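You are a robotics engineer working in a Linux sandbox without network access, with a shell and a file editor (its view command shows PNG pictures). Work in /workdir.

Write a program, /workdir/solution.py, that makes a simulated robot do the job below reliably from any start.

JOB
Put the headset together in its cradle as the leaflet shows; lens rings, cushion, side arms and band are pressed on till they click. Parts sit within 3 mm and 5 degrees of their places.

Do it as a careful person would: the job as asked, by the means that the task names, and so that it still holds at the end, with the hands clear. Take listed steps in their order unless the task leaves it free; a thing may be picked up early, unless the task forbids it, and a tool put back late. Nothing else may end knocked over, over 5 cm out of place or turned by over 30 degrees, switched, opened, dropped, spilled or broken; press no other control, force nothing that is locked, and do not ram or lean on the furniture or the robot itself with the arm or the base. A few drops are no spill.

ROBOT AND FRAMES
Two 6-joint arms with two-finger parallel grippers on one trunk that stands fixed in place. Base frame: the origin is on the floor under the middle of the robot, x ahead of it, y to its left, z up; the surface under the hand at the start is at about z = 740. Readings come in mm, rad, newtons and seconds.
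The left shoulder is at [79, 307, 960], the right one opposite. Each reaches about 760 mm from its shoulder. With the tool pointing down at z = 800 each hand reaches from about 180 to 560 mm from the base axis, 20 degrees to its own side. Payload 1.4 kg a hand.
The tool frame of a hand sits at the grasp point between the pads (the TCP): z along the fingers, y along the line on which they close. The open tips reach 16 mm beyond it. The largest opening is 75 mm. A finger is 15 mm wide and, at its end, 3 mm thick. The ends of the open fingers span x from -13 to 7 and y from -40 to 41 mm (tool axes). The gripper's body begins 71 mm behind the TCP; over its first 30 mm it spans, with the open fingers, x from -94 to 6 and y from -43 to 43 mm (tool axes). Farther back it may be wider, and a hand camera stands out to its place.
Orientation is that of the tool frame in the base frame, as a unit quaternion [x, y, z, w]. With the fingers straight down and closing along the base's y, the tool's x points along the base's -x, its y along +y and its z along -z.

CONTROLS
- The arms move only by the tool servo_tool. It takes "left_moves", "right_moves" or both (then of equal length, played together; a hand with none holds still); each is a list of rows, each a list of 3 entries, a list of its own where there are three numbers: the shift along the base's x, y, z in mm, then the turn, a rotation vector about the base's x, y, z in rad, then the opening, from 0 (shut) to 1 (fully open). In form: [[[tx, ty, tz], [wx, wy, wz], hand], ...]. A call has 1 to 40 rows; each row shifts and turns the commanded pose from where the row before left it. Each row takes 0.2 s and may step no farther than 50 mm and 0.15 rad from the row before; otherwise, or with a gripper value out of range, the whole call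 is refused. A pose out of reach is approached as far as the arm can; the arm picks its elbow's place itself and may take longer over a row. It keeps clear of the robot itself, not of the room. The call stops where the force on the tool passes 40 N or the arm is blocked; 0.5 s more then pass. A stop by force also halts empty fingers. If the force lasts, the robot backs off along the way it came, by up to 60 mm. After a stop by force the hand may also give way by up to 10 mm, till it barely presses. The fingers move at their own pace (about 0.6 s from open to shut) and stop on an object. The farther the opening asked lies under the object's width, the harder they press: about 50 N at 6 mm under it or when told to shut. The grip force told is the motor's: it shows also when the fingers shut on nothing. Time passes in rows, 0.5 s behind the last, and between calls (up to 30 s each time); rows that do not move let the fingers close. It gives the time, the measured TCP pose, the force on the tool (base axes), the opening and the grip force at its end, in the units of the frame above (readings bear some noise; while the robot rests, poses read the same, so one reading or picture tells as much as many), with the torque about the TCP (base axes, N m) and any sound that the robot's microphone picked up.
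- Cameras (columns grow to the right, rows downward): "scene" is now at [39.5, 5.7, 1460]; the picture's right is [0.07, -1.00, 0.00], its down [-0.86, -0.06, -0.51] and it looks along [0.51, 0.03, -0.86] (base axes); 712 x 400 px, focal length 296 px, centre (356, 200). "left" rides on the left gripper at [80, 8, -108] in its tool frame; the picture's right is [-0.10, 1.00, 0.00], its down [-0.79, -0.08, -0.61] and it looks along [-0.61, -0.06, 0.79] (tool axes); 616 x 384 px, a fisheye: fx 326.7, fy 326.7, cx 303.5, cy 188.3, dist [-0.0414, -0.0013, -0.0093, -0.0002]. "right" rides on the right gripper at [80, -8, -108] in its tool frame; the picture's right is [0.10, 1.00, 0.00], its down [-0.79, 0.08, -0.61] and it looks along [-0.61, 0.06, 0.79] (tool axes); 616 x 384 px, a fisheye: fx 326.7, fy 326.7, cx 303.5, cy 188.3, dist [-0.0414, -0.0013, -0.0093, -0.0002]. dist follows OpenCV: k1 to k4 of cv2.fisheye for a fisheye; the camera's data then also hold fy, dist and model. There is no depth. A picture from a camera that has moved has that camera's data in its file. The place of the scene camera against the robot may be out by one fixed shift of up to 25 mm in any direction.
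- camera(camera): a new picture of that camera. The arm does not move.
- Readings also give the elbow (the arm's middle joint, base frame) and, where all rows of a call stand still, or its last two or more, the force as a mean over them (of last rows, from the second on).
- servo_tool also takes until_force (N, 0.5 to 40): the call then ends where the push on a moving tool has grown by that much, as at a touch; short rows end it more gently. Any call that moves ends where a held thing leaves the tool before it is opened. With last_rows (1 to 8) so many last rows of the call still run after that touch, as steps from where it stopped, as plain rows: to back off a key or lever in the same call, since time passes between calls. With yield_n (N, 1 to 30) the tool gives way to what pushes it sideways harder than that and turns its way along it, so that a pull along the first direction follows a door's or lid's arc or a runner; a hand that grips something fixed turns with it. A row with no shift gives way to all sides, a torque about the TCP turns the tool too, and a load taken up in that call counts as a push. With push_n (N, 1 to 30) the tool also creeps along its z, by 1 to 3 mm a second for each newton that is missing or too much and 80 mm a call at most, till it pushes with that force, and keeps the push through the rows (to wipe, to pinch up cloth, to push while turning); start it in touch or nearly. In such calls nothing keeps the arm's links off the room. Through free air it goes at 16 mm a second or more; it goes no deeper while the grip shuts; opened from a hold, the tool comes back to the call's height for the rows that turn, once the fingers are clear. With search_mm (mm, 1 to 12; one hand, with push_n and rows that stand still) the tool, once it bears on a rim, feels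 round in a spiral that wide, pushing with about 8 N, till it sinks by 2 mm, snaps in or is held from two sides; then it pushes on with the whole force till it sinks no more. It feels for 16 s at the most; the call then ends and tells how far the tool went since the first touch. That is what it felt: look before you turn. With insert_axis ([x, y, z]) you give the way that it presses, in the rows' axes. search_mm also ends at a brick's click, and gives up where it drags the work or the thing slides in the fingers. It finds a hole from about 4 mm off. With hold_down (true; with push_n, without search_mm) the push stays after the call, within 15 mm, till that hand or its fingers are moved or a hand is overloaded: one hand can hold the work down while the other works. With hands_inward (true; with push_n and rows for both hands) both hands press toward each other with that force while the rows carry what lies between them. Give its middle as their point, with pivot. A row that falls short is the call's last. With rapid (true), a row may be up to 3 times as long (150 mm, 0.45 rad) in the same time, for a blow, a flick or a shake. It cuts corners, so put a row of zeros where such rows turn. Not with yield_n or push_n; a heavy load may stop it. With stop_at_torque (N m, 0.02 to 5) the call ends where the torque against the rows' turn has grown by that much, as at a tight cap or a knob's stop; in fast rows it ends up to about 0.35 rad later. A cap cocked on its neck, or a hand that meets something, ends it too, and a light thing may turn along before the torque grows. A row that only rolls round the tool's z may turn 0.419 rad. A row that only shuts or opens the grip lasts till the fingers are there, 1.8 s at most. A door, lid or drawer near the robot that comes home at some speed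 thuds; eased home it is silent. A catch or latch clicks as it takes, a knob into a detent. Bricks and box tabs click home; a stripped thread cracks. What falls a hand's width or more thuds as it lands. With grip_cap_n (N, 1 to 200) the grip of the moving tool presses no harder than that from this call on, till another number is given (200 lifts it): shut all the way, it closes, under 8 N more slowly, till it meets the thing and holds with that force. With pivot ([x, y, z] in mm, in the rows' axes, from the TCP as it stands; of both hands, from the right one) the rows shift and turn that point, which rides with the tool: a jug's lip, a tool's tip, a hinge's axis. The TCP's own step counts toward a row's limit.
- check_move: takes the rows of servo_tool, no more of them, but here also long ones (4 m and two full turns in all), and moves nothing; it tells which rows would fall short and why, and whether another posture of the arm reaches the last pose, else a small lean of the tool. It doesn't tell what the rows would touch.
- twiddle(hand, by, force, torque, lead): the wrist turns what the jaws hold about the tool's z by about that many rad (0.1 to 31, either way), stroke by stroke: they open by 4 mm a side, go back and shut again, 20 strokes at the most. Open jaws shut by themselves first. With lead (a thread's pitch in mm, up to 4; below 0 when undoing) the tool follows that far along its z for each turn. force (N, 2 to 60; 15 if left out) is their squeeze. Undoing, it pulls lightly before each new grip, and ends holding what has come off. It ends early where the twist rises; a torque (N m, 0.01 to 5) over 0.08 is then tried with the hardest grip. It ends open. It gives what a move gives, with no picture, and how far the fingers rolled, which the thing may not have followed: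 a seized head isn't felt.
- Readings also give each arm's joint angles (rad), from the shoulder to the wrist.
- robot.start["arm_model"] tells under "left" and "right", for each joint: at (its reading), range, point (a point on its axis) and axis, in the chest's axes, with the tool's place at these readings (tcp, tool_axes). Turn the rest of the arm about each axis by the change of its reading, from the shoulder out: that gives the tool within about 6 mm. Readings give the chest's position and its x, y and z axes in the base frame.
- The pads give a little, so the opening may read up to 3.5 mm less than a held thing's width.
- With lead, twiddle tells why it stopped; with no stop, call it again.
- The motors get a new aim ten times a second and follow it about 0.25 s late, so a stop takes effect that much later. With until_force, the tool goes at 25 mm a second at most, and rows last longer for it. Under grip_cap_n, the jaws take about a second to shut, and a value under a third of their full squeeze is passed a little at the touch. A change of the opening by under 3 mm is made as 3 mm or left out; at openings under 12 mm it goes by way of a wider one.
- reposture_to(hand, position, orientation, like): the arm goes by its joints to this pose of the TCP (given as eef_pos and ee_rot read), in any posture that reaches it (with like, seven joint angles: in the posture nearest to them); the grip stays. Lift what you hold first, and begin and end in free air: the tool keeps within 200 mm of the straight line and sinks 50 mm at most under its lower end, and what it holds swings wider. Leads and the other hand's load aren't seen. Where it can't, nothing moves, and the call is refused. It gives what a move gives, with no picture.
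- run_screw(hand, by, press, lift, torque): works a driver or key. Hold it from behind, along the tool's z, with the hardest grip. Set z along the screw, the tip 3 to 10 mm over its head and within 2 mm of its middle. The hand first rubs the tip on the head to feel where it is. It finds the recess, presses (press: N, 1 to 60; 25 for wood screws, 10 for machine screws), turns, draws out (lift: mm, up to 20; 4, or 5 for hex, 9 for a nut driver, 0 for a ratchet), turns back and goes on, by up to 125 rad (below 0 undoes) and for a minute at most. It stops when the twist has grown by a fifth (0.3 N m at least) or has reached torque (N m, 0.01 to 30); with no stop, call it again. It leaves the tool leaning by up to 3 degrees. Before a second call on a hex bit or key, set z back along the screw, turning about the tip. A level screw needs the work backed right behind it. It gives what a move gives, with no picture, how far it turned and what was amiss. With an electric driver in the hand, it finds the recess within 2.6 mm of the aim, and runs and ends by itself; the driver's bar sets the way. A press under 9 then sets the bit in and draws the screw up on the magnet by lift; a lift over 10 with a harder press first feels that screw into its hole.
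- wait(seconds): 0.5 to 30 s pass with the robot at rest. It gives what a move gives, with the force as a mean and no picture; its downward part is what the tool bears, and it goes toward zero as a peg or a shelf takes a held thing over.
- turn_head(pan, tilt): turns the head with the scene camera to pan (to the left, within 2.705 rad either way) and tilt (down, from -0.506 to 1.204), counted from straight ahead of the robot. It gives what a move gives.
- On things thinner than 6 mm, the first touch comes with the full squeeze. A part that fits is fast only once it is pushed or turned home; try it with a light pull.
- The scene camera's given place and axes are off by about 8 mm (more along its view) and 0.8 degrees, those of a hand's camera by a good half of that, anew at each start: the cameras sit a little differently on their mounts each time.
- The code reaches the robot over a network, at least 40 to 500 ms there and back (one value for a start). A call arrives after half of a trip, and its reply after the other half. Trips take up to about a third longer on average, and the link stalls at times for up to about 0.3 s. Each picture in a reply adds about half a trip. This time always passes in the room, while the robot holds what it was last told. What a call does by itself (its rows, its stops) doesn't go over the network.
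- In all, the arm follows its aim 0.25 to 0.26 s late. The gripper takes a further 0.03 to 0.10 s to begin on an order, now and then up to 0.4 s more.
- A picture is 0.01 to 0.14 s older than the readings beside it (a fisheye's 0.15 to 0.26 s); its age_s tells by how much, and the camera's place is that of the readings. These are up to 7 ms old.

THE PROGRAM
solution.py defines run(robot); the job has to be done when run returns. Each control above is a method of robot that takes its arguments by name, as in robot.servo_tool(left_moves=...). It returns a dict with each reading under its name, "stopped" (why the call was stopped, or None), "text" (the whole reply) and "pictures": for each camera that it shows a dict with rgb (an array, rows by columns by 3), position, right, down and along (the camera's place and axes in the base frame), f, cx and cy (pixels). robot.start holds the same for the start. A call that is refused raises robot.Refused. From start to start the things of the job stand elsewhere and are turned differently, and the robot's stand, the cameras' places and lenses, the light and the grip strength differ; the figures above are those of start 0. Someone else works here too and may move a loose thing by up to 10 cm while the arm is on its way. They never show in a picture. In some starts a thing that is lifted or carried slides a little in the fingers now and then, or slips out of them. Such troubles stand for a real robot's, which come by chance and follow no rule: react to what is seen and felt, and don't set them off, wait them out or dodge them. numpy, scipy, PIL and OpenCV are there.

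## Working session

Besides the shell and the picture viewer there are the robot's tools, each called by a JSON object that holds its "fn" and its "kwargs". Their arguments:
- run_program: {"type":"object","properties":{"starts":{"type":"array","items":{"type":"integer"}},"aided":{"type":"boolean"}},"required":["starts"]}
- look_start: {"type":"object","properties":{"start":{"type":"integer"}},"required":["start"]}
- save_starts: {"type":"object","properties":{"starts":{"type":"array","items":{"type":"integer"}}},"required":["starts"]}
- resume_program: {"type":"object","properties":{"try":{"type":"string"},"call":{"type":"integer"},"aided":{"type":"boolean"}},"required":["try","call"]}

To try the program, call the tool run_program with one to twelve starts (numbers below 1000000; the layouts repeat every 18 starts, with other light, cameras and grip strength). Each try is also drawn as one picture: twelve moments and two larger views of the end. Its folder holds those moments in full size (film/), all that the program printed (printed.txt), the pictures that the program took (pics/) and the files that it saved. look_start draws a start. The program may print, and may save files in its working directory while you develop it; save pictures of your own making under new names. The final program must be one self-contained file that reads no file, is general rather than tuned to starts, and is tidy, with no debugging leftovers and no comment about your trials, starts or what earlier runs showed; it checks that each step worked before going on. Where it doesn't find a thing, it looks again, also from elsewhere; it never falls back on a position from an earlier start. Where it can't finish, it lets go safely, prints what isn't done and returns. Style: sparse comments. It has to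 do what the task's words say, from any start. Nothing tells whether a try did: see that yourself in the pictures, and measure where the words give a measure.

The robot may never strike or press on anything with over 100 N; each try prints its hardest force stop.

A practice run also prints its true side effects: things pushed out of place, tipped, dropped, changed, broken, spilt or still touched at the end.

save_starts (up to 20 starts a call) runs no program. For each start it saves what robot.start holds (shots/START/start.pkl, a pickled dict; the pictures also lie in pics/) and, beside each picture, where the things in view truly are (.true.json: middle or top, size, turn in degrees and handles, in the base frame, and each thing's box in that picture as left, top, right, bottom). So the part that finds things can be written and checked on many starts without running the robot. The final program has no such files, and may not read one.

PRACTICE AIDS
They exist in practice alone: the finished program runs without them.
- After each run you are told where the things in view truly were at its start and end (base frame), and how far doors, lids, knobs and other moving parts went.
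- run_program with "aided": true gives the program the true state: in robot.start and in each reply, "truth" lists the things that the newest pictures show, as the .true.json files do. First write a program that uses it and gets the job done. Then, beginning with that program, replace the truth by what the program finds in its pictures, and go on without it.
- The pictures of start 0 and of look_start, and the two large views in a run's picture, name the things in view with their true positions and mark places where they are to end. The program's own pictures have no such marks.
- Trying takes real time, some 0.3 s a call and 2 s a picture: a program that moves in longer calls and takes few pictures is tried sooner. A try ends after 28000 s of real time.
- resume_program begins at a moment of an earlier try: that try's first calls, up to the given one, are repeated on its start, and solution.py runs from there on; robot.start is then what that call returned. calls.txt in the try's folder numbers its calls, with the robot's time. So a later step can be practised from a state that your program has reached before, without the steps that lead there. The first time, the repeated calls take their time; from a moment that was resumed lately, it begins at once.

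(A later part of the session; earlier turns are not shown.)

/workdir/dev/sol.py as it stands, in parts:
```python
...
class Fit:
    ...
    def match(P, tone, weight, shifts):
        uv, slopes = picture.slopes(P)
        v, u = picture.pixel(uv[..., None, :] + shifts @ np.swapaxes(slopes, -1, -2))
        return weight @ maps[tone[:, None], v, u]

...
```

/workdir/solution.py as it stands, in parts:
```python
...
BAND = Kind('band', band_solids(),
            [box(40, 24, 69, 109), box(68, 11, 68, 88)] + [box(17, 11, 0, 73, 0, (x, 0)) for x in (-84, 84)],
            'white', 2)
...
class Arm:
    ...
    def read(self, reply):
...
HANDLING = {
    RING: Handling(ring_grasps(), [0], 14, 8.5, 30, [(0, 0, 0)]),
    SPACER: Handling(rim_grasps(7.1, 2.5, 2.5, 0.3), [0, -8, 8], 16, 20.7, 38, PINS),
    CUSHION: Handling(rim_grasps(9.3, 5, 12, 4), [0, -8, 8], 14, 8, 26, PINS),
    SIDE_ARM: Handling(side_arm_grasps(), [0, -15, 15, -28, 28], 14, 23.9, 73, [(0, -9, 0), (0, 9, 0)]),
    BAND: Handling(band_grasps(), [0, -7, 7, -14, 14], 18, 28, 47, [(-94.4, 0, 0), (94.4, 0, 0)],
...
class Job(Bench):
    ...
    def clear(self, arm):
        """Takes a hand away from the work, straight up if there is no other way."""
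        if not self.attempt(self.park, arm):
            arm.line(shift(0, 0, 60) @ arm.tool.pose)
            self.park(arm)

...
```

{"fn": "run_program", "kwargs": {"starts": [148,149,150,151,152,153,154,155,156,157,158,159]}}

```text
start 148: the program ran to its end; ended at 592 s after 245 calls; force stops 0; side effects: none; picture: runs/047_start148/film.png
truly, at the start (base frame, mm): spacer frame middle [383.0, 305.0, 746.0], turned -161.0 degrees; lens ring middle [384.0, 25.0, 747.0], turned 126.0 degrees; side arm middle [470.0, -130.0, 807.0], turned -40.0 degrees; lens ring middle [643.0, -197.0, 747.0], turned 0.0 degrees; side arm middle [505.0, -158.0, 807.0], turned -40.0 degrees; face cushion middle [517.0, 444.0, 754.0], turned 1.0 degrees; battery band middle [602.0, -368.0, 798.0], turned 173.0 degrees; band rest middle [570.0, -348.0, 751.0], turned 17.0 degrees
truly, at the end (base frame, mm): spacer frame middle [499.0, 69.0, 800.0], turned -90.0 degrees; lens ring middle [510.0, 101.0, 802.0], turned 94.0 degrees; side arm middle [500.0, 163.0, 832.0], turned -91.0 degrees; lens ring middle [509.0, 37.0, 802.0], turned 45.0 degrees; side arm middle [499.0, -25.0, 832.0], turned -90.0 degrees; face cushion middle [499.0, 69.0, 820.0], turned -91.0 degrees; battery band middle [499.0, 69.0, 919.0], turned -90.0 degrees
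The headset is together in its cradle.

start 149: the program ran to its end; ended at 531 s after 236 calls; force stops 0; side effects: none; picture: runs/047_start149/film.png
truly, at the start (base frame, mm): spacer frame middle [357.0, 230.0, 746.0], turned -83.0 degrees; lens ring middle [403.0, -11.0, 747.0], turned 5.0 degrees; side arm middle [462.0, -159.0, 807.0], turned -1.0 degrees; lens ring middle [518.0, -25.0, 747.0], turned 179.0 degrees; side arm middle [507.0, -159.0, 807.0], turned -1.0 degrees; face cushion middle [396.0, 526.0, 754.0], turned 90.0 degrees; battery band middle [433.0, -320.0, 798.0], turned -148.0 degrees; band rest middle [461.0, -265.0, 751.0], turned 10.0 degrees; slotted block middle [485.0, -159.0, 752.0], turned -1.0 degrees; headset visor middle [500.0, 120.0, 783.0], turned -90.0 degrees
truly, at the end (base frame, mm): spacer frame middle [499.0, 119.0, 800.0], turned -90.0 degrees; lens ring middle [509.0, 151.0, 802.0], turned -55.0 degrees; side arm middle [499.0, 213.0, 832.0], turned -90.0 degrees; lens ring middle [509.0, 87.0, 802.0], turned 176.0 degrees; side arm middle [499.0, 25.0, 832.0], turned -89.0 degrees; face cushion middle [499.0, 119.0, 820.0], turned -90.0 degrees; battery band middle [499.0, 119.0, 919.0], turned -90.0 degrees
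The headset is together in its cradle.

start 150: the program ran to its end; ended at 536 s after 249 calls; force stops 0; side effects: none; picture: runs/047_start150/film.png
truly, at the start (base frame, mm): spacer frame middle [474.0, 221.0, 746.0], turned -4.0 degrees; lens ring middle [303.0, -174.0, 747.0], turned 89.0 degrees; side arm middle [474.0, -168.0, 807.0], turned 31.0 degrees; lens ring middle [399.0, 57.0, 747.0], turned 131.0 degrees; side arm middle [513.0, -145.0, 807.0], turned 31.0 degrees; face cushion middle [398.0, 389.0, 754.0], turned -111.0 degrees; battery band middle [458.0, -422.0, 798.0], turned -29.0 degrees; headset visor middle [500.0, 20.0, 783.0], turned -90.0 degrees; slotted block middle [493.0, -157.0, 752.0], turned 31.0 degrees; band rest middle [392.0, -365.0, 751.0], turned 2.0 degrees; leaflet middle [693.0, -3.0, 873.0], turned -92.0 degrees
truly, at the end (base frame, mm): spacer frame middle [499.0, 19.0, 800.0], turned -90.0 degrees; lens ring middle [509.0, -13.0, 802.0], turned 44.0 degrees; side arm middle [499.0, 113.0, 832.0], turned 90.0 degrees; lens ring middle [509.0, 51.0, 802.0], turned 72.0 degrees; side arm middle [499.0, -75.0, 832.0], turned 91.0 degrees; face cushion middle [499.0, 19.0, 820.0], turned -90.0 degrees; battery band middle [499.0, 19.0, 919.0], turned 90.0 degrees; band rest middle [392.0, -365.0, 751.0], turned 2.0 degrees
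The headset is together in its cradle.

start 151: the program ran to its end; ended at 525 s after 238 calls; force stops 0; side effects: none; picture: runs/047_start151/film.png
truly, at the start (base frame, mm): spacer frame middle [459.0, 309.0, 746.0], turned 1.0 degrees; lens ring middle [369.0, -2.0, 747.0], turned 7.0 degrees; side arm middle [576.0, -66.0, 807.0], turned 13.0 degrees; lens ring middle [502.0, -26.0, 747.0], turned -97.0 degrees; side arm middle [620.0, -56.0, 807.0], turned 13.0 degrees; face cushion middle [401.0, 487.0, 754.0], turned 8.0 degrees; battery band middle [382.0, -346.0, 798.0], turned -146.0 degrees; headset visor middle [500.0, 120.0, 783.0], turned -90.0 degrees; band rest middle [402.0, -290.0, 751.0], turned 8.0 degrees; slotted block middle [598.0, -61.0, 752.0], turned 13.0 degrees; leaflet middle [703.0, 239.0, 873.0], turned -95.0 degrees
truly, at the end (base frame, mm): spacer frame middle [500.0, 119.0, 800.0], turned -90.0 degrees; lens ring middle [510.0, 151.0, 802.0], turned 7.0 degrees; side arm middle [499.0, 213.0, 832.0], turned -90.0 degrees; lens ring middle [510.0, 87.0, 802.0], turned -98.0 degrees; side arm middle [500.0, 25.0, 832.0], turned 90.0 degrees; face cushion middle [500.0, 119.0, 820.0], turned -90.0 degrees; battery band middle [500.0, 119.0, 919.0], turned -89.0 degrees
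The headset is together in its cradle.

start 152: the program ran to its end; ended at 681 s after 324 calls; force stops 0; side effects: none; picture: runs/047_start152/film.png
truly, at the start (base frame, mm): spacer frame middle [610.0, 219.0, 746.0], turned -2.0 degrees; lens ring middle [360.0, 85.0, 747.0], turned 128.0 degrees; side arm middle [397.0, -192.0, 807.0], turned -16.0 degrees; lens ring middle [404.0, 5.0, 747.0], turned -84.0 degrees; side arm middle [441.0, -204.0, 807.0], turned -16.0 degrees; face cushion middle [597.0, 449.0, 754.0], turned -5.0 degrees; battery band middle [508.0, -394.0, 798.0], turned -7.0 degrees; slotted block middle [419.0, -198.0, 752.0], turned -16.0 degrees; band rest middle [564.0, -393.0, 751.0], turned -20.0 degrees; headset visor middle [550.0, 20.0, 783.0], turned -90.0 degrees
truly, at the end (base frame, mm): spacer frame middle [549.0, 19.0, 800.0], turned -91.0 degrees; lens ring middle [560.0, 51.0, 802.0], turned 167.0 degrees; side arm middle [551.0, 113.0, 832.0], turned 90.0 degrees; lens ring middle [559.0, -13.0, 802.0], turned -74.0 degrees; side arm middle [549.0, -75.0, 832.0], turned -89.0 degrees; face cushion middle [550.0, 19.0, 820.0], turned -90.0 degrees; battery band middle [550.0, 19.0, 919.0], turned 89.0 degrees
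The headset is together in its cradle.

start 153: the program ran to its end; ended at 674 s after 290 calls; force stops 0; side effects: none; picture: runs/047_start153/film.png
truly, at the start (base frame, mm): spacer frame middle [345.0, 161.0, 746.0], turned 166.0 degrees; lens ring middle [600.0, -138.0, 747.0], turned 68.0 degrees; side arm middle [562.0, -4.0, 807.0], turned 18.0 degrees; lens ring middle [481.0, -16.0, 747.0], turned -97.0 degrees; side arm middle [605.0, 9.0, 807.0], turned 18.0 degrees; face cushion middle [381.0, 583.0, 754.0], turned -76.0 degrees; battery band middle [442.0, -251.0, 798.0], turned -15.0 degrees; headset visor middle [500.0, 170.0, 783.0], turned -90.0 degrees; band rest middle [507.0, -249.0, 751.0], turned -5.0 degrees; slotted block middle [584.0, 2.0, 752.0], turned 18.0 degrees; leaflet middle [681.0, 294.0, 873.0], turned -88.0 degrees
truly, at the end (base frame, mm): spacer frame middle [499.0, 169.0, 800.0], turned -90.0 degrees; lens ring middle [509.0, 137.0, 802.0], turned 115.0 degrees; side arm middle [499.0, 263.0, 832.0], turned 89.0 degrees; lens ring middle [509.0, 201.0, 802.0], turned -142.0 degrees; side arm middle [499.0, 75.0, 832.0], turned 90.0 degrees; face cushion middle [499.0, 169.0, 820.0], turned -90.0 degrees; battery band middle [499.0, 169.0, 919.0], turned 90.0 degrees
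the band slipped out of the fingers
the band slipped out of the fingers
The headset is together in its cradle.

start 154: the program ran to its end; ended at 568 s after 271 calls; force stops 0; side effects: none; picture: runs/047_start154/film.png
truly, at the start (base frame, mm): spacer frame middle [380.0, 255.0, 746.0], turned -104.0 degrees; lens ring middle [405.0, -109.0, 747.0], turned 50.0 degrees; side arm middle [481.0, -164.0, 807.0], turned -1.0 degrees; lens ring middle [497.0, -52.0, 747.0], turned 125.0 degrees; side arm middle [526.0, -164.0, 807.0], turned -1.0 degrees; face cushion middle [563.0, 450.0, 754.0], turned 89.0 degrees; battery band middle [459.0, -285.0, 798.0], turned 39.0 degrees; headset visor middle [550.0, 120.0, 783.0], turned -90.0 degrees; slotted block middle [504.0, -164.0, 752.0], turned -1.0 degrees; band rest middle [541.0, -256.0, 751.0], turned 6.0 degrees
truly, at the end (base frame, mm): spacer frame middle [549.0, 119.0, 800.0], turned -90.0 degrees; lens ring middle [559.0, 151.0, 802.0], turned 48.0 degrees; side arm middle [549.0, 213.0, 832.0], turned 90.0 degrees; lens ring middle [559.0, 87.0, 802.0], turned 121.0 degrees; side arm middle [549.0, 25.0, 832.0], turned -88.0 degrees; face cushion middle [549.0, 119.0, 820.0], turned -90.0 degrees; battery band middle [549.0, 119.0, 919.0], turned 90.0 degrees
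The headset is together in its cradle.

start 155: the program ran to its end; ended at 644 s after 253 calls; force stops 0; side effects: none; picture: runs/047_start155/film.png
truly, at the start (base frame, mm): spacer frame middle [359.0, 318.0, 746.0], turned -119.0 degrees; lens ring middle [334.0, -116.0, 747.0], turned -20.0 degrees; side arm middle [476.0, -5.0, 807.0], turned -28.0 degrees; lens ring middle [360.0, 102.0, 747.0], turned 158.0 degrees; side arm middle [516.0, -27.0, 807.0], turned -28.0 degrees; face cushion middle [559.0, 422.0, 754.0], turned 12.0 degrees; battery band middle [505.0, -285.0, 798.0], turned 81.0 degrees; slotted block middle [496.0, -16.0, 752.0], turned -28.0 degrees; band rest middle [561.0, -235.0, 751.0], turned -29.0 degrees; headset visor middle [500.0, 170.0, 783.0], turned -90.0 degrees
truly, at the end (base frame, mm): spacer frame middle [499.0, 169.0, 800.0], turned -90.0 degrees; lens ring middle [509.0, 201.0, 802.0], turned -22.0 degrees; side arm middle [499.0, 263.0, 832.0], turned -91.0 degrees; lens ring middle [509.0, 137.0, 801.0], turned -3.0 degrees; side arm middle [499.0, 75.0, 832.0], turned -91.0 degrees; face cushion middle [499.0, 169.0, 820.0], turned -90.0 degrees; battery band middle [499.0, 169.0, 919.0], turned 90.0 degrees
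The headset is together in its cradle.

start 156: the program ran to its end; ended at 611 s after 262 calls; force stops 0; side effects: none; picture: runs/047_start156/film.png
truly, at the start (base frame, mm): spacer frame middle [444.0, 273.0, 746.0], turned -177.0 degrees; lens ring middle [309.0, -36.0, 747.0], turned -104.0 degrees; side arm middle [363.0, -221.0, 807.0], turned 11.0 degrees; lens ring middle [492.0, -90.0, 747.0], turned 127.0 degrees; side arm middle [407.0, -212.0, 807.0], turned 11.0 degrees; face cushion middle [362.0, 450.0, 754.0], turned 175.0 degrees; battery band middle [589.0, -352.0, 794.0], turned -126.0 degrees; slotted block middle [385.0, -217.0, 752.0], turned 11.0 degrees; band rest middle [480.0, -305.0, 751.0], turned 0.0 degrees
truly, at the end (base frame, mm): spacer frame middle [499.0, 70.0, 800.0], turned -90.0 degrees; lens ring middle [510.0, 101.0, 802.0], turned -94.0 degrees; side arm middle [500.0, 163.0, 832.0], turned 89.0 degrees; lens ring middle [509.0, 37.0, 802.0], turned 157.0 degrees; side arm middle [499.0, -25.0, 832.0], turned 89.0 degrees; face cushion middle [499.0, 69.0, 820.0], turned -90.0 degrees; battery band middle [499.0, 69.0, 919.0], turned -91.0 degrees
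the cushion is no longer where it was
The headset is together in its cradle.

start 157: the program ran to its end; ended at 632 s after 300 calls; force stops 0; side effects: none; picture: runs/047_start157/film.png
truly, at the start (base frame, mm): spacer frame middle [484.0, 305.0, 746.0], turned 161.0 degrees; lens ring middle [458.0, 143.0, 747.0], turned 152.0 degrees; side arm middle [468.0, -215.0, 807.0], turned -17.0 degrees; lens ring middle [397.0, -18.0, 747.0], turned 178.0 degrees; side arm middle [511.0, -228.0, 807.0], turned -17.0 degrees; face cushion middle [699.0, 381.0, 754.0], turned 141.0 degrees; battery band middle [549.0, -342.0, 798.0], turned 172.0 degrees; slotted block middle [490.0, -222.0, 752.0], turned -17.0 degrees
truly, at the end (base frame, mm): spacer frame middle [599.0, 69.0, 800.0], turned -90.0 degrees; lens ring middle [609.0, 101.0, 802.0], turned 124.0 degrees; side arm middle [599.0, 163.0, 832.0], turned 91.0 degrees; lens ring middle [609.0, 37.0, 802.0], turned -167.0 degrees; side arm middle [599.0, -25.0, 832.0], turned -89.0 degrees; face cushion middle [599.0, 69.0, 820.0], turned -90.0 degrees; battery band middle [599.0, 69.0, 919.0], turned -90.0 degrees
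the cushion did not click
The headset is together in its cradle.

start 158: the program ran to its end; ended at 657 s after 308 calls; force stops 0; side effects: none; picture: runs/047_start158/film.png
truly, at the start (base frame, mm): spacer frame middle [546.0, 252.0, 746.0], turned -11.0 degrees; lens ring middle [470.0, 95.0, 747.0], turned -167.0 degrees; side arm middle [450.0, -196.0, 807.0], turned -12.0 degrees; lens ring middle [433.0, -47.0, 747.0], turned 174.0 degrees; side arm middle [494.0, -205.0, 807.0], turned -12.0 degrees; face cushion middle [467.0, 446.0, 754.0], turned -117.0 degrees; battery band middle [682.0, -401.0, 798.0], turned 108.0 degrees
truly, at the end (base frame, mm): spacer frame middle [599.0, 70.0, 800.0], turned -90.0 degrees; lens ring middle [609.0, 38.0, 802.0], turned 177.0 degrees; side arm middle [599.0, 164.0, 832.0], turned 88.0 degrees; lens ring middle [609.0, 102.0, 802.0], turned 172.0 degrees; side arm middle [599.0, -24.0, 832.0], turned -92.0 degrees; face cushion middle [599.0, 70.0, 820.0], turned -90.0 degrees; battery band middle [599.0, 70.0, 919.0], turned 90.0 degrees
the cushion did not click
the band is no longer where it was
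The headset is together in its cradle.

start 159: the program ran to its end; ended at 567 s after 255 calls; force stops 0; side effects: none; picture: runs/047_start159/film.png
truly, at the start (base frame, mm): spacer frame middle [370.0, 372.0, 746.0], turned -175.0 degrees; lens ring middle [333.0, 193.0, 747.0], turned 153.0 degrees; side arm middle [496.0, -71.0, 807.0], turned 12.0 degrees; lens ring middle [365.0, -26.0, 747.0], turned 84.0 degrees; side arm middle [540.0, -62.0, 807.0], turned 12.0 degrees; face cushion middle [396.0, 540.0, 754.0], turned -139.0 degrees; battery band middle [560.0, -268.0, 798.0], turned 149.0 degrees; headset visor middle [500.0, 170.0, 783.0], turned -90.0 degrees; slotted block middle [518.0, -66.0, 752.0], turned 12.0 degrees; band rest middle [529.0, -192.0, 751.0], turned 2.0 degrees; leaflet middle [714.0, 165.0, 873.0], turned -83.0 degrees
truly, at the end (base frame, mm): spacer frame middle [499.0, 169.0, 800.0], turned -90.0 degrees; lens ring middle [509.0, 137.0, 802.0], turned -150.0 degrees; side arm middle [499.0, 263.0, 832.0], turned 90.0 degrees; lens ring middle [509.0, 201.0, 802.0], turned 97.0 degrees; side arm middle [499.0, 75.0, 832.0], turned 90.0 degrees; face cushion middle [499.0, 169.0, 820.0], turned -90.0 degrees; battery band middle [499.0, 169.0, 919.0], turned -90.0 degrees
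the lens ring is no longer where it was
The headset is together in its cradle.
```

View /workdir/runs/047_start153/film.png

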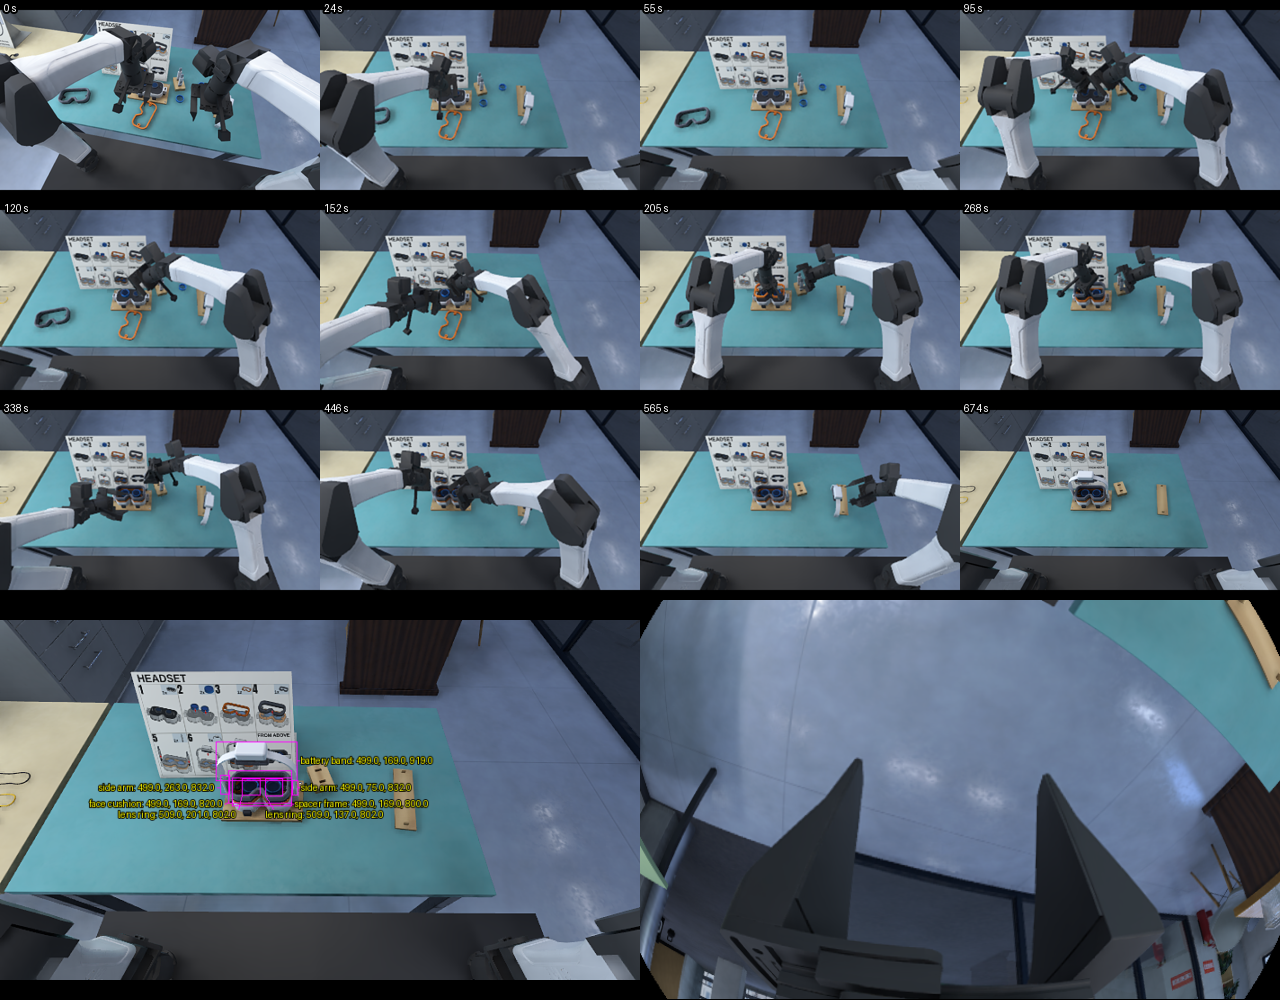

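```bash
cd /workdir && ls runs/047_start153 runs/047_start153/film; sed -n 195,292p runs/047_start153/calls.txt | cut -c1-160 | tr '\n' ';' | cut -c1-3000; echo; cat runs/047_start153/printed.txt
```

```text
runs/047_start153:
calls.txt
film
film.png
pics
printed.txt
solution.py

runs/047_start153/film:
00_0s.png
01_24s.png
02_55s.png
03_95s.png
04_120s.png
05_152s.png
06_205s.png
07_268s.png
08_338s.png
09_446s.png
10_565s.png
11_674s.png
195 426.9 s camera;196 431.5 s servo_tool;197 435.7 s servo_tool;198 435.8 s camera;199 435.9 s camera;200 442.3 s servo_tool;201 443.6 s servo_tool;202 446.2 s servo_tool;203 450.9 s servo_tool;204 455.1 s servo_tool;205 455.1 s camera;206 462.5 s servo_tool;207 463.3 s servo_tool;208 463.4 s camera;209 464.3 s servo_tool;210 466.4 s servo_tool;211 467.2 s servo_tool;212 468.7 s servo_tool;213 470.7 s servo_tool;214 472.9 s servo_tool;215 474.1 s servo_tool;216 476.7 s servo_tool;217 481.8 s servo_tool;218 481.8 s camera;219 485.1 s servo_tool;220 485.2 s camera;221 490.9 s servo_tool;222 496.9 s servo_tool;223 497.0 s camera;224 506.5 s servo_tool;225 511.4 s servo_tool;226 511.5 s camera;227 515.1 s servo_tool;228 515.2 s camera;229 521.9 s servo_tool;230 521.9 s camera;231 531.8 s servo_tool;232 532.6 s servo_tool;233 532.7 s camera;234 534.6 s servo_tool;235 535.4 s servo_tool;236 536.2 s servo_tool;237 537.7 s servo_tool;238 540.0 s servo_tool;239 541.2 s servo_tool;240 543.8 s servo_tool;241 549.3 s servo_tool;242 549.3 s camera;243 552.4 s servo_tool;244 552.4 s camera;245 558.6 s servo_tool;246 558.7 s camera;247 564.6 s servo_tool;248 564.7 s camera;249 570.8 s servo_tool;250 570.9 s camera;251 577.6 s servo_tool;252 577.6 s camera;253 586.2 s servo_tool;254 596.6 s servo_tool;255 598.6 s servo_tool;256 599.4 s servo_tool;257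 599.5 s camera;258 600.6 s servo_tool;259 601.4 s servo_tool;260 603.3 s servo_tool;261 604.1 s servo_tool;262 605.6 s servo_tool;263 607.6 s servo_tool;264 612.3 s servo_tool;265 620.3 s servo_tool;266 620.4 s camera;267 620.5 s camera;268 622.0 s servo_tool;269 622.8 s servo_tool;270 623.6 s servo_tool;271 625.0 s servo_tool;272 625.1 s camera;273 625.2 s camera;274 626.4 s servo_tool;275 628.2 s servo_tool;276 631.6 s servo_tool;277 631.7 s camera;278 631.8 s camera;279 636.5 s servo_tool;280 640.6 s servo_tool;281 644.8 s servo_tool;282 644.9 s camera;283 645.0 s camera;284 651.3 s servo_tool;285 652.3 s servo_tool;286 654.8 s servo_tool;287 661.8 s servo_tool;288 668.9 s servo_tool;289 668.9 s camera;290 674.0 s servo_tool;

the band slipped out of the fingers
the band slipped out of the fingers
The headset is together in its cradle.
```

```bash
cd /workdir && for r in 034 038 044 045 046; do python3 dev/sm.py $r 2>/dev/null; done > /tmp/all.txt; python3 - <<'E'
import re,collections
n=collections.Counter(); s=collections.Counter(); sl=collections.Counter()
for line in open('/tmp/all.txt'):
    st=line.split(':')[0]
    for seg in line.split('|')[1:]:
        m=re.match(r'\d+ (\w\w)([LR])(\d+)',seg)
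        if not m: continue
        k=(m.group(1),int(m.group(3)))
        n[k]+=1
        if 'slipped' in seg: s[k]+=1; print(st,seg[:110])
        if 'slid' in seg: sl[k]+=1; print(st,seg[:110])
for p in ('le','sp','cu','si','ba'):
    print(p,sum(v for k,v in n.items() if k[0]==p),[(k[1],v,s[k],sl[k]) for k,v in sorted(n.items()) if k[0]==p and (s[k] or sl[k] or v>8)])
E
sed -n '/def lift/,/^    def /p' src/d_arm.py; sed -n '/def grip(/,/^    def /p' src/d_arm.py
```

```text
87 149 siL23 a a <223 the side arm could not be made out in the hand > slid9mm/3d@235 <256 the side arm could not
89 268 baR27 !d <277 the band slipped out of the fingers > F0.09 [ 812 -119 802 ] [-0.6 0.8 0.2] True F0.12 [ 584
102 83 spL26 !d <90 the spacer slipped out of the fingers > F0.99 [425 284 747] [0. 0. 1.] False 
102 233 baR27 !d <243 the band slipped out of the fingers > F0.85 [ 573 -347 793] [0. 0. 1.] False 
141 202 baR27 !d <210 the band slipped out of the fingers > F0.79 [ 589 -256 797] [-0. 0. 1.] False 
142 110 cuL1 !d <119 the cushion slipped out of the fingers > F0.86 [474 405 753] [ 0. -0. 1.] False 
142 263 baR27 slid12mm/2d@276 s END297

145 105 cuL3 slid14mm/10d@116 s 
147 110 cuL0 !d <118 the cushion slipped out of the fingers > F0.89 [382 459 755] [-0. -0. 1.] False 
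le 128 [(12, 31, 0, 0), (13, 13, 0, 0), (14, 25, 0, 0), (15, 16, 0, 0), (16, 20, 0, 0)]
sp 67 [(1, 14, 0, 0), (26, 11, 1, 0)]
cu 75 [(0, 18, 1, 0), (1, 19, 1, 0), (3, 8, 0, 1), (5, 10, 0, 0)]
si 122 [(23, 14, 0, 1), (24, 14, 0, 0), (25, 17, 0, 0), (26, 12, 0, 0), (61, 12, 0, 0), (62, 17, 0, 0), (63, 12, 0, 0)]
ba 68 [(26, 9, 0, 0), (27, 27, 3, 1), (28, 13, 0, 0)]
    def lift(self, height):
        """Raises the held part. One that binds in its guides is rocked out under a light, straight pull, or left."""
        start, sag = self.tool.pose, self.sag
        self.line(shift(0, 0, height) @ start, 5)
        for pull in (2, 2, 2.5, 3, 3.5, 4):
            risen = self.tool.pose[2, 3] - start[2, 3]
            if risen > height - 11:
                return True
            note('   binds', risen, self.reply[self.name + '_contact_force'])
            self.sag = sag
            self.push(self.leaning(shift(0, 0, max(risen, 0) + 8) @ start, pull * UP, self.held.pose[:3, 3]), 0.025)
        self.push(self.aim(start) + sag)
        return False

    def grip(self, opening, rows=1, **options):
    def lifted(q, a):
        return within(q + a * np.array([0, -1, 0.25, 0.75, 0, 0]), q)

    def dense(corners, step):
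    def grip(self, opening, rows=1, **options):
        self.opening = float(np.clip(opening, 0, OPEN))
        return self.send(np.tile(self.command, (rows, 1)), **options)


def room(q):
    """How far postures are from the nearest joint limit, in rad."""
    return np.minimum(q - LOW - [0, 0, 0.3, 0, 0, 0], HIGH - q).min(-1)


def strain(q):
    """A cost for postures near the limits, a stretched arm above all."""
    return 0.15 / (np.maximum(room(q), 0) + 0.1) + 0.5 / np.maximum(q[..., 2] - KINK, 0.1) ** 2


def box_distance(points, T, size):
    d = np.abs(apply(inv(T), points)) - (size[0] - size[3], size[1] - size[3], size[2])
    side = norm(np.maximum(d[..., :2], 0)) + np.minimum(np.maximum(d[..., 0], d[..., 1]), 0) - size[3]
    return np.hypot(np.maximum(side, 0), np.maximum(d[..., 2], 0)) + np.minimum(np.maximum(side, d[..., 2]), 0)


BENCH = box(150, 430, 0, 905)


class Obstacles:
    """The table, the robot's bench, things, and the other arm in some postures. The fingers may touch one thing."""

    def __init__(self, things, other=None, postures=None, touch=None):
```

```bash
cd /workdir && grep -E "^(99|117|135|125|143|123|105|120|138):" /tmp/all.txt | sed 's/.*|\([0-9]* ba\)/\1/' | cut -c1-80; sed -n 1,146p src/e_plan.py | sed -n 1,90p; for r in 034_start89 038_start102 046_start141; do grep -n -B6 -A1 "band slipped" runs/$r/notes.txt | cut -c1-200; done
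```

```text
212 baR28 a s END261
211 baR28 s END248
210 baR27 s END247
210 baR27 s END247
251 baR27 s END285
209 baR28 s END247
209 baR27 s END244
225 baR27 s END261
from d_arm import *
#CUT

# ---------------------------------------------------------------- grasps and views

DOWN, TIP = turn('y', np.pi), np.array([[0, 0, 12.]])


def low_grasp(x, y, heading, tilt, z=2.5):
    """Fingers on either side of a low wall, leaning along it, their tips just above its foot."""
    z += 3.5 * np.cos(tilt) + max(5.1 * np.sin(tilt), -7.1 * np.sin(tilt))
    return shift(x, y, z) @ turn('z', heading) @ turn('y', -tilt) @ DOWN @ shift(-1.5, 0, -12)


def ring_grasps():
    upright = [(low_grasp(0, 0, 0, t * DEG), 46.8, (t / 30) ** 2 + 5 * (t < -10)) for t in range(-40, 46, 5)]
    return upright + [(RING.flip @ grasp, width, cost) for grasp, width, cost in upright]


def rim_grasps(width, low, high, aside):
    """Grasps beside the nose, which is nearest to the middle, and, at a cost, on the other walls."""
    wall = grow(RIM, -3.55)
    sites = [(*(wall[i] + wall[i + 1]) / 2, np.arctan2(*(wall[i + 1] - wall[i])[::-1]), 0, 45) for i in (28, 30)]
    sites += [(x, 41.45, 0, aside + abs(x) / 20, 60) for x in (-25, 0, 25)]
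    sites += [(38 * s, -41.45, 0, 2 * aside, 45) for s in (-1, 1)]
    sites += [(70.3 * s, 34.3 * t, -s * t * np.pi / 4, 2 * aside + 2, 40) for s in (-1, 1) for t in (-1, 1)]
    return [(low_grasp(x, y, heading + flip, t * DEG, min(low + (t - 24) ** 2 / 50, high)), width, cost + (t / 30) ** 2)
            for x, y, heading, cost, steepest in sites for flip in (0, np.pi) for t in range(10, steepest + 1, 5)]


def grasps_round(site, depth, width, cost):
    return [(site @ turn('y', -t * DEG) @ DOWN @ shift(1, 0, -depth), width, cost + (t / 70) ** 2)
            for t in np.arange(-135, 136, 7.5)]


def side_arm_grasps():
    site, lie = shift(0, 0, 82), inv(SIDE_ARM.lies[0])
    lying = [(lie @ low_grasp(x, 0, heading, t * DEG, 2), width, cost + (t / 70) ** 2)
             for x, width, cost in ((20, 24.1, 2), (0, 24.1, 3), (-20, 24.1, 5), (50, 14.1, 8), (-50, 18, 8))
             for heading in (0, np.pi) for t in np.arange(-37.5, 61, 7.5)]
    return grasps_round(site @ turn('z', np.pi / 2), 5, 8.8, 0) + grasps_round(site, 5, 24.1, 0.5) + lying


def band_grasps():
    across = [shift(0, 0, 89) @ turn('x', a) for a in (np.pi / 2, -np.pi / 2)]
    return grasps_round(shift(0, 0, 97), 5, 42.6, 0) + [g for site in across for g in grasps_round(site, 3, 39, 5)]


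def band_end_grasps():
    sites = [shift(x, 0, 15) @ turn('x', np.pi) @ turn('z', np.pi / 2) for x in (-94.4, 94.4)]
    return [g for site in sites for g in grasps_round(site, 11, 13.2, 10)]


class Handling:
    """How a part is taken and put on. Makeshift grasps serve to move it, but not to press it home."""

    def __init__(self, grasps, skews, gape, engage, hover, guides, weight=0., makeshifts=()):
        self.grasps, self.widths, self.costs = (np.array(x) for x in zip(*grasps, *makeshifts))
        self.makeshift = np.arange(len(self.grasps)) >= len(grasps)
        self.skews, self.weight = np.radians(skews), weight
        self.gape, self.engage, self.hover, self.guides = gape, engage, hover, np.array(guides, float)


PINS = [(-PIN, 0, 0), (PIN, 0, 0)]
HANDLING = {
    RING: Handling(ring_grasps(), [0], 14, 8.5, 30, [(0, 0, 0)]),
    SPACER: Handling(rim_grasps(7.1, 2.5, 2.5, 0.3), [0, -8, 8], 16, 20.7, 38, PINS),
    CUSHION: Handling(rim_grasps(9.3, 5, 12, 4), [0, -8, 8], 14, 8, 26, PINS),
    SIDE_ARM: Handling(side_arm_grasps(), [0, -15, 15, -28, 28], 14, 23.9, 73, [(0, -9, 0), (0, 9, 0)]),
    BAND: Handling(band_grasps(), [0, -7, 7, -14, 14], 18, 28, 47, [(-94.4, 0, 0), (94.4, 0, 0)],
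                   weight=1.2, makeshifts=band_end_grasps())}
CUSHION_ENDS = np.array([low_grasp(x, 4, heading, t * DEG, 13)
                         for x in (-77, 77) for heading in (-np.pi / 2, np.pi / 2) for t in range(0, 61, 5)])

# Places on the visor's wall that a finger may push, with x pointing inward.
WALLS = [shift(x, y, 44) @ turn('z', a * DEG) for x, y, a in
         [(-102, 0, 0), (102, 0, 180), (-45, -46, 90), (45, -46, 90), (-45, 46, 270), (45, 46, 270)]]


def withdrawn(kind, T, tool):
    """The pose just clear of a part at pose T, for a tool that grasps it."""
    if kind in (SIDE_ARM, BAND):
        return tool @ shift(0, 0, -55)
    side = -np.sign((T[..., :3, 2] * tool[..., :3, 2]).sum(-1, keepdims=True))
    return shift((22 + kind.mesh.V[:, 2].max()) * side * T[..., :3, 2]) @ tool


def ease(arm, tools):
    """A quick cost for many tool poses, from the arm's reach and the table alone."""
    cost = np.full(tools.shape[:-2], np.inf)
421-[273]      settle [ 5.9  0.1 -3. ] [ 1.9  3.2 -1.2 -3.9  2.6  0.1]
422-[274]      settle [-0.  -0.8  0.3] [-0.4  2.  -3.3  1.4  6.   1.2]
423-[274]   at grasp [-0.   0.9 -0.3 -0.2 -0.1 -0.2] [-2.2, -0.8, 1.3]
424-[275]   width 41.40 42.60 [ 0.3  0.3 -1.1 -0.1 -0.1 -0.2]
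425-[276] == checkpoint held 980s real, 83s cpu
426-[277]   !! right [] stopped in row 8 (right hand): the held thing left the tool; the commanded pose is now the measured one 0.00
427:[277] TROUBLE the band slipped out of the fingers 
428-[279] == checkpoint next 985s real, 83s cpu
387-[239]      settle [ 4.2  7.5 -4. ] [ 3.1  2.7 -4.9  1.4  2.1  3.5]
388-[240]      settle [1.3 0.1 0.2] [ 4.   2.3 -4.9 -1.6 -0.6  2.5]
389-[240]   at grasp [-1.3 -0.1 -0.2  0.4  0.2  0.1] [-3.2, 1.0, 0.4]
390-[241]   width 41.50 42.60 [-0.8  0.5 -0.3  0.3  0.2  0.1]
391-[242] == checkpoint held 864s real, 77s cpu
392-[243]   !! right [] stopped in row 1 (right hand): the held thing left the tool; the commanded pose is now the measured one 0.00
393:[243] TROUBLE the band slipped out of the fingers 
394-[245] == checkpoint next 869s real, 77s cpu
351-[206]      settle [-0.9  1.6 -1.7] [  2.4   2.5   7.5 -12.6   1.2  -2.6]
352-[207]      settle [ 4.3 -2.5 -4.1] [  3.2   3.4  11.6 -20.4   0.9  -2.9]
353-[208]      settle [-0.1  0.4 -0.7] [  3.8   4.5  11.  -20.   -0.5  -4.6]
354-[208]   at grasp [ 0.1 -0.4  0.7 -0.   0.   0.2] [-2.7, -0.6, 0.6]
355-[209]   width 41.60 42.60 [ 1.3 -0.3  1.4  0.  -0.2  0. ]
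356-[210]   !! right [] stopped in row 7 (right hand): the held thing left the tool; the commanded pose is now the measured one 2.30
357:[210] TROUBLE the band slipped out of the fingers 
358-[212] == checkpoint next 745s real, 60s cpu
```

```bash
cd /workdir && grep -n -i -A22 "^def band" src/b_shapes.py | head -60; sed -n '/def send/,/def grip(/p' src/d_arm.py | head -120
```

```text
111:def band_solids():
112-    t = np.linspace(0, np.pi, 25)
113-    arch = np.c_[94.4 * np.sign(np.cos(t)) * np.abs(np.cos(t)) ** 1.036, 32.4 + 56.3 * np.abs(np.sin(t)) ** 1.036]
114-    arch = np.vstack([[94.4, 27], arch, [-94.4, 27]])
115-    along = unit(np.gradient(arch, axis=0))
116-    strap = [[(x + a * dz, b, z - a * dx) for a, b in oblong(2.1, 11.2)] for (x, z), (dx, dz) in zip(arch, along)]
117-    return [loft(strap, 'white'), pillow(36.3, 21.3, 82.65, 108.5, 7.1, 'white'),
118-            pillow(39.6, 23.45, 69.3, 81.9, 4.35, 'foam')] + \
119-        [brick(6.6, 11.06, 0, 30, 'white', (x, 0)) for x in (-94.4, 94.4)]
120-
121-
122-def moved(solid, T):
123-    V, F, paints = solid
124-    return apply(T, V), F if np.linalg.det(T) > 0 else F[:, ::-1], paints
125-
126-
127-# Sections of a finger: z, back edge, inner face, outer face.
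128-FINGER = np.array([(-62.5, -87, 14.4, 24.1), (-49.2, -64.6, 3.8, 23.5),
129-                   (-11.3, -27.8, 0.65, 7.6), (15.3, -5.6, 0, 2.8)])
130-MIRROR = np.diag([1., -1, 1, 1])
131-
132-
133-def hand_solids(width, sign):
    def send(self, commands, **options):
        """Commands these joint angles, one set to a row; tells whether the arm could follow them."""
        way = np.vstack([self.command, commands])
        steps = gap(links(way[:-1])[-1], links(way[1:])[-1])
        splits = np.maximum(norm(steps[:, :3]) / 47, norm(steps[:, 3:]) / 0.14).astype(int) + 1
        commands = np.vstack([np.linspace(a, b, n + 1)[1:] for a, b, n in zip(way, way[1:], splits)])
        for i in range(0, len(commands), 40):
            T = links(np.vstack([self.command, commands[i:i + 40]]))[-1]
            rows = [[e[:3].tolist(), e[3:].tolist(), self.opening / OPEN] for e in gap(T[:-1], T[1:])]
            self.read(self.robot.servo_tool(**{self.name + '_moves': rows}, **options))
            self.sounds += re.findall('snap|pop', str(self.reply.get('heard')))
            if 'heard' in self.reply['text']: note('  heard', self.reply['heard'])
            short = self.reply['stopped'] or 'out of reach' in self.reply['text']
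            if short: note('  !!', self.name, [l[:150] for l in self.reply['text'].split('\n') if 'out of reach' in l], self.reply['stopped'], self.width)
            self.command = self.q if short else commands[i:i + 40][-1]
            if self.held and not self.holding():
                raise Trouble(f'the {self.held.kind.name} slipped out of the fingers')
            if short:
                return False
        return True

    def push(self, command, rocking=0., then=None):
        """Eases to a command, rocks the wrist about it, which frees a part that binds, and eases on to another."""
        t = np.arange(1, 13 * (rocking > 0))[:, None] * np.pi / 6
        rows = [ramp(self.command, command),
                command + rocking * (np.sin(2 * t) * [0, 0, 0, 1, 0, 0] + np.sin(t) * [0, 0, 0, 0, 0.8, 0])]
        return self.send(np.vstack(rows if then is None else rows + [ramp(command, then), then, then]))

    def play(self, path):
        """Runs the arm through these postures in free air, leading each joint by its friction."""
        path, start = np.array(path), self.q
        way, lead = np.diff(np.vstack([start, path]), axis=0), []
        for k in range(len(path)):
            moving = np.abs(way[max(k - 2, 0):k + 1].sum(0)) > 0.002
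            lead.append(np.where(moving, DRAG * np.sign(way[max(k - 2, 0):k + 1].sum(0)), lead[-1] if lead else 0))
        fade = np.maximum(1 - np.arange(1, len(path) + 1) / min(len(path), 4), 0)[:, None]
        done = self.send(path + self.sag + lead + fade * (self.command - start - self.sag))
        if done:
            self.sag = self.sag + 0.4 * (lead[-1] != 0) * np.clip(path[-1] - self.q, -0.05, 0.05)
        return done

    def rezero(self):
        """In free air the command is within friction of the posture, wherever an earlier stop has left it."""
        self.command = self.q + np.clip(self.command - self.sag - self.q, -1.5 * DRAG, 1.5 * DRAG)
        self.sag = np.zeros(6)

    def line(self, T, step=8.):
        e = gap(self.tool.pose, T)
        n = int(max(norm(e[:3]) / step, norm(e[3:]) / 0.06)) + 1
        return self.play([self.aim(nudge(self.tool.pose, e * t)) for t in np.arange(1, n + 1) / n])

    def settle(self, T, points, tolerance, slack=1.5, tries=5):
        """Works against the joints' friction till these points of the tool are where pose T puts them."""
        for k in range(tries + 1):
            miss = apply(T, points) - apply(self.tool.pose, points)
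            low = miss[:, 2].mean()
            note('     settle', miss.mean(0), self.sag * 1000)
            if norm(miss[:, :2]).max() < tolerance and np.abs(miss[:, 2]).max() < slack:
                return True
            if k == tries or not self.line(shift(0, 0, -low * (abs(low) < slack / 2)) @ T):
                return False

    def leaning(self, T, force, point):
        """The command at which the tool, held up at pose T, presses with this force on a point."""
        q = self.aim(T)
        wrench = np.r_[force, np.cross(point - T[:3, 3], force)]
        return q + self.sag + wrench @ jacobian(q + self.offsets[:6]) / STIFFNESS

    def lift(self, height):
        """Raises the held part. One that binds in its guides is rocked out under a light, straight pull, or left."""
        start, sag = self.tool.pose, self.sag
        self.line(shift(0, 0, height) @ start, 5)
        for pull in (2, 2, 2.5, 3, 3.5, 4):
            risen = self.tool.pose[2, 3] - start[2, 3]
            if risen > height - 11:
                return True
            note('   binds', risen, self.reply[self.name + '_contact_force'])
            self.sag = sag
            self.push(self.leaning(shift(0, 0, max(risen, 0) + 8) @ start, pull * UP, self.held.pose[:3, 3]), 0.025)
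        self.push(self.aim(start) + sag)
        return False

    def grip(self, opening, rows=1, **options):
```

```bash
cd /workdir && cat dev/mkres.py; sed -n 1,200p dev/runner.py | cut -c1-220; grep -n "checkpoint" runs/046_start141/notes.txt | tail -6
```

```text
import sys
run,call=sys.argv[1],int(sys.argv[2])
open('/workdir/solution.py','w').write(f'''import sys; sys.path.insert(0,'/workdir/dev')
import runner; from runner import *
def then(job):
    job.tried.clear()
    if any(a.held for a in job.arms):
        if not job.attempt(job.bring,job.x): job.recover()
    job.work(); job.attempt(job.check_visor)
    for arm in job.arms: job.attempt(job.clear,arm)
def run(robot): runner.main(robot,'/workdir/runs/{run}/ck/{call:03d}.pkl',then)
''')
import os,sys,pickle,time,traceback,io,shutil
os.environ.setdefault('OMP_NUM_THREADS','1')
import numpy as np,cv2
import sol
from sol import *
np.set_printoptions(precision=1,suppress=True,linewidth=220,legacy='1.25')
class Rec:
    def __init__(s,robot,n0=0): s.robot=robot; s.start=robot.start; s.Refused=robot.Refused; s.log=[]; s.n=n0; s.truth=None; s.f=open('calls.pkl','wb'); pickle.dump(robot.start,s.f)
    def __getattr__(s,name):
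        def call(**kw):
            s.n+=1
            r=getattr(s.robot,name)(**kw); pickle.dump((name,kw,{k:v for k,v in r.items() if k!='pictures'}),s.f); s.f.flush()
            if r.get('truth'): s.truth=r['truth']
            return r
        return call
KINDS={k:v for k,v in vars(sol).items() if isinstance(v,Kind)}
_init=Picture.__init__
def _pinit(s,data,eye): _init(s,data,eye); s.data=data
Picture.__init__=_pinit
Picture.__getstate__=lambda s:(s.data,s.eye,s.hand)
def _set(s,st): _pinit(s,*st[:2]); s.hand=st[2] if len(st)>2 else []
Picture.__setstate__=_set
class P(pickle.Pickler):
    def persistent_id(s,o):
        if isinstance(o,Rec): return 'robot'
        if isinstance(o,(Kind,Mesh)):
            for k,v in KINDS.items():
                if o is v: return k
                if o is v.mesh: return k+'.mesh'
def load(path,robot=None):
    class U(pickle.Unpickler):
        def persistent_load(s,i): return robot if i=='robot' else KINDS[i[:-5]].mesh if i.endswith('.mesh') else KINDS[i]
    return U(open(path,'rb')).load()
STATE=dict(rec=None,log=None,t0=time.time(),quiet=True,n=0)
def now(): return STATE['rec'].n if STATE['rec'] else STATE['n']
def note(*a):
    line=f"[{now()}] "+' '.join(f'{x:.2f}' if isinstance(x,float) else str(x) for x in a)
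    print(line,file=STATE['log'],flush=True)
def overlay(p,outlines,s=2):
    im=cv2.resize((255*(np.clip(p.image,0,255)/255.)**0.8).astype(np.uint8),None,fx=s,fy=s,interpolation=cv2.INTER_CUBIC)
    for o in outlines:
        if o.picture is p and len(o.points):
            uv=p.project(apply(o.body.pose,o.points)); off,w=o.measure(uv,2)
            for u,ok in zip(uv,(np.abs(off)<1)&(w>0.25)): cv2.circle(im,tuple(((u+.5)*s-.5).round().astype(int)),1,(0,255,0) if ok else (255,0,0),-1)
    return im if p.k is None else im[::-1,::-1]
def seen(self,pictures,outlines):
    os.makedirs('ov',exist_ok=True)
    for i,p in enumerate(pictures): cv2.imwrite(f"ov/{now():03d}_{i}.jpg",np.ascontiguousarray(overlay(p,outlines)[...,::-1]),[1,85])
def checkpoint(self,tag):
    os.makedirs('ck',exist_ok=True); P(open(f"ck/{now():03d}.pkl",'wb')).dump(self); note('== checkpoint',tag,f"{time.time()-STATE['t0']:.0f}s real, {time.process_time():.0f}s cpu")
def dumped(name):
    inner=getattr(Bench,name)
    def outer(self,*a,**k):
        if STATE['rec']:
            os.makedirs('st',exist_ok=True); P(open(f"st/{now():03d}.pkl",'wb')).dump((self,name,a,k))
        return inner(self,*a,**k)
    setattr(Bench,name,outer)
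dumped('study')
Bench.fallen=None; Bench.ever_fallen=set(); sol.note=note; Bench.seen=seen; Job.checkpoint=checkpoint
def main(robot,resume=None,then=None):
    rec=STATE['rec']=Rec(robot,int(resume[-7:-4]) if resume else 0); STATE['log']=open('notes.txt','w'); shutil.copy(sol.__file__,'sol_used.py')
    try:
        if resume: then(load(resume,rec))
        else: sol.run(rec)
    except Exception:
        note(traceback.format_exc()); print(traceback.format_exc()[-400:])
    note('end',f"{time.time()-STATE['t0']:.0f}s real, {time.process_time():.0f}s cpu")
def drops(seed,times=1,kinds=None,rows=(6,22)):
    """practice only: lets each part go once while it is carried"""
    rng=np.random.default_rng(seed); send=Arm.send; take=Job.take; count=defaultdict(int); st=dict(left=None)
    def take2(self,plan):
        st['left']=None; take(self,plan)
        if count[plan.part]<times and (kinds is None or plan.part.kind in kinds):
            count[plan.part]+=1; st['left']=int(rng.integers(*rows))
    def send2(self,commands,**options):
        if self.held and st['left'] is not None:
            if len(commands)<=st['left']: st['left']-=len(commands)
            else:
                n=st['left']; st['left']=None; held=self.held; self.held=None
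                T=links(np.vstack([self.command,commands[:n+2]]))[-1]
                rows=[[e[:3].tolist(),e[3:].tolist(),0 if i<n else min(1,(self.width+16)/75)] for i,e in enumerate(gap(T[:-1],T[1:]))]
                self.read(self.robot.servo_tool(**{self.name+'_moves':rows})); self.command=commands[:n+2][-1]
                send(self,np.tile(self.command,(2,1))) if False else None
                self.robot.wait(seconds=1); self.grip(0); self.held=held
                note('DROP',held.kind.name,held.pose[:3,3],self.width)
                if self.width<0.45*self.held_width: raise Trouble(f'the {held.kind.name} was let go')
                return send(self,commands[n+2:],**options) if len(commands)>n+2 else True
        return send(self,commands,**options)
    Job.take=take2; Arm.send=send2
def onward():
    """practice only: goes on with the next step when one has failed"""
    def work(self):
        for kind,seats in STEPS:
            lost=0
            for _ in range(3*len(seats)+3):
                if self.free(seats) and lost<2:
                    self.checkpoint('next'); n=now()
                    if not self.attempt(self.fit_next,kind,self.free(seats)):
                        lost+=not any(a.held for a in self.arms) and now()-n>25; self.recover()
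            if self.free(seats) and kind in (SPACER,SIDE_ARM): note('GAVE UP',kind.name); break
    Job.work=work
def dump(self,views,part,known,middle,reach):
    if STATE['rec']:
        os.makedirs('fa',exist_ok=True); P(open(f"fa/{now():03d}.pkl",'wb')).dump((self,[v.picture for v in views],part,known,middle,reach))
Bench.dump=dump
259:[146] == checkpoint held 498s real, 40s cpu
287:[165] == checkpoint next 595s real, 47s cpu
305:[176] == checkpoint held 618s real, 49s cpu
338:[199] == checkpoint next 716s real, 59s cpu
358:[212] == checkpoint next 745s real, 60s cpu
378:[233] == checkpoint held 819s real, 71s cpu
```

```bash
cd /workdir && cp solution.py dev/final_047.py && python3 dev/mkres.py 046_start141 199 && python3 - <<'E'
s=open('/workdir/solution.py').read()
s=s.replace("    job.tried.clear()\n","    job.tried.clear()\n    HANDLING[BAND].costs[26:29]+=6\n")
open('/workdir/solution.py','w').write(s)
E
cat solution.py
```

```text
import sys; sys.path.insert(0,'/workdir/dev')
import runner; from runner import *
def then(job):
    job.tried.clear()
    HANDLING[BAND].costs[26:29]+=6
    if any(a.held for a in job.arms):
        if not job.attempt(job.bring,job.x): job.recover()
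    job.work(); job.attempt(job.check_visor)
    for arm in job.arms: job.attempt(job.clear,arm)
def run(robot): runner.main(robot,'/workdir/runs/046_start141/ck/199.pkl',then)
```

{"fn": "resume_program", "kwargs": {"try": "046_start141", "call": 199}}

```text
start 141: the program ran to its end; ended at 508 s after 32 calls; force stops 0; side effects: none; picture: runs/048_start141/film.png
truly, at the start (base frame, mm): spacer frame middle [370.0, 372.0, 746.0], turned -175.0 degrees; lens ring middle [333.0, 193.0, 747.0], turned 153.0 degrees; side arm middle [496.0, -71.0, 807.0], turned 12.0 degrees; lens ring middle [365.0, -26.0, 747.0], turned 84.0 degrees; side arm middle [540.0, -62.0, 807.0], turned 12.0 degrees; face cushion middle [396.0, 540.0, 754.0], turned -139.0 degrees; battery band middle [560.0, -268.0, 798.0], turned 149.0 degrees; headset visor middle [500.0, 170.0, 783.0], turned -90.0 degrees; slotted block middle [518.0, -66.0, 752.0], turned 12.0 degrees; band rest middle [529.0, -192.0, 751.0], turned 2.0 degrees; leaflet middle [714.0, 165.0, 873.0], turned -83.0 degrees
truly, at the end (base frame, mm): spacer frame middle [499.0, 169.0, 800.0], turned -90.0 degrees; lens ring middle [510.0, 137.0, 802.0], turned -176.0 degrees; side arm middle [499.0, 263.0, 832.0], turned 92.0 degrees; lens ring middle [509.0, 201.0, 802.0], turned 84.0 degrees; side arm middle [500.0, 75.0, 832.0], turned 90.0 degrees; face cushion middle [500.0, 169.0, 820.0], turned -90.0 degrees; battery band middle [500.0, 169.0, 919.0], turned 90.0 degrees
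```

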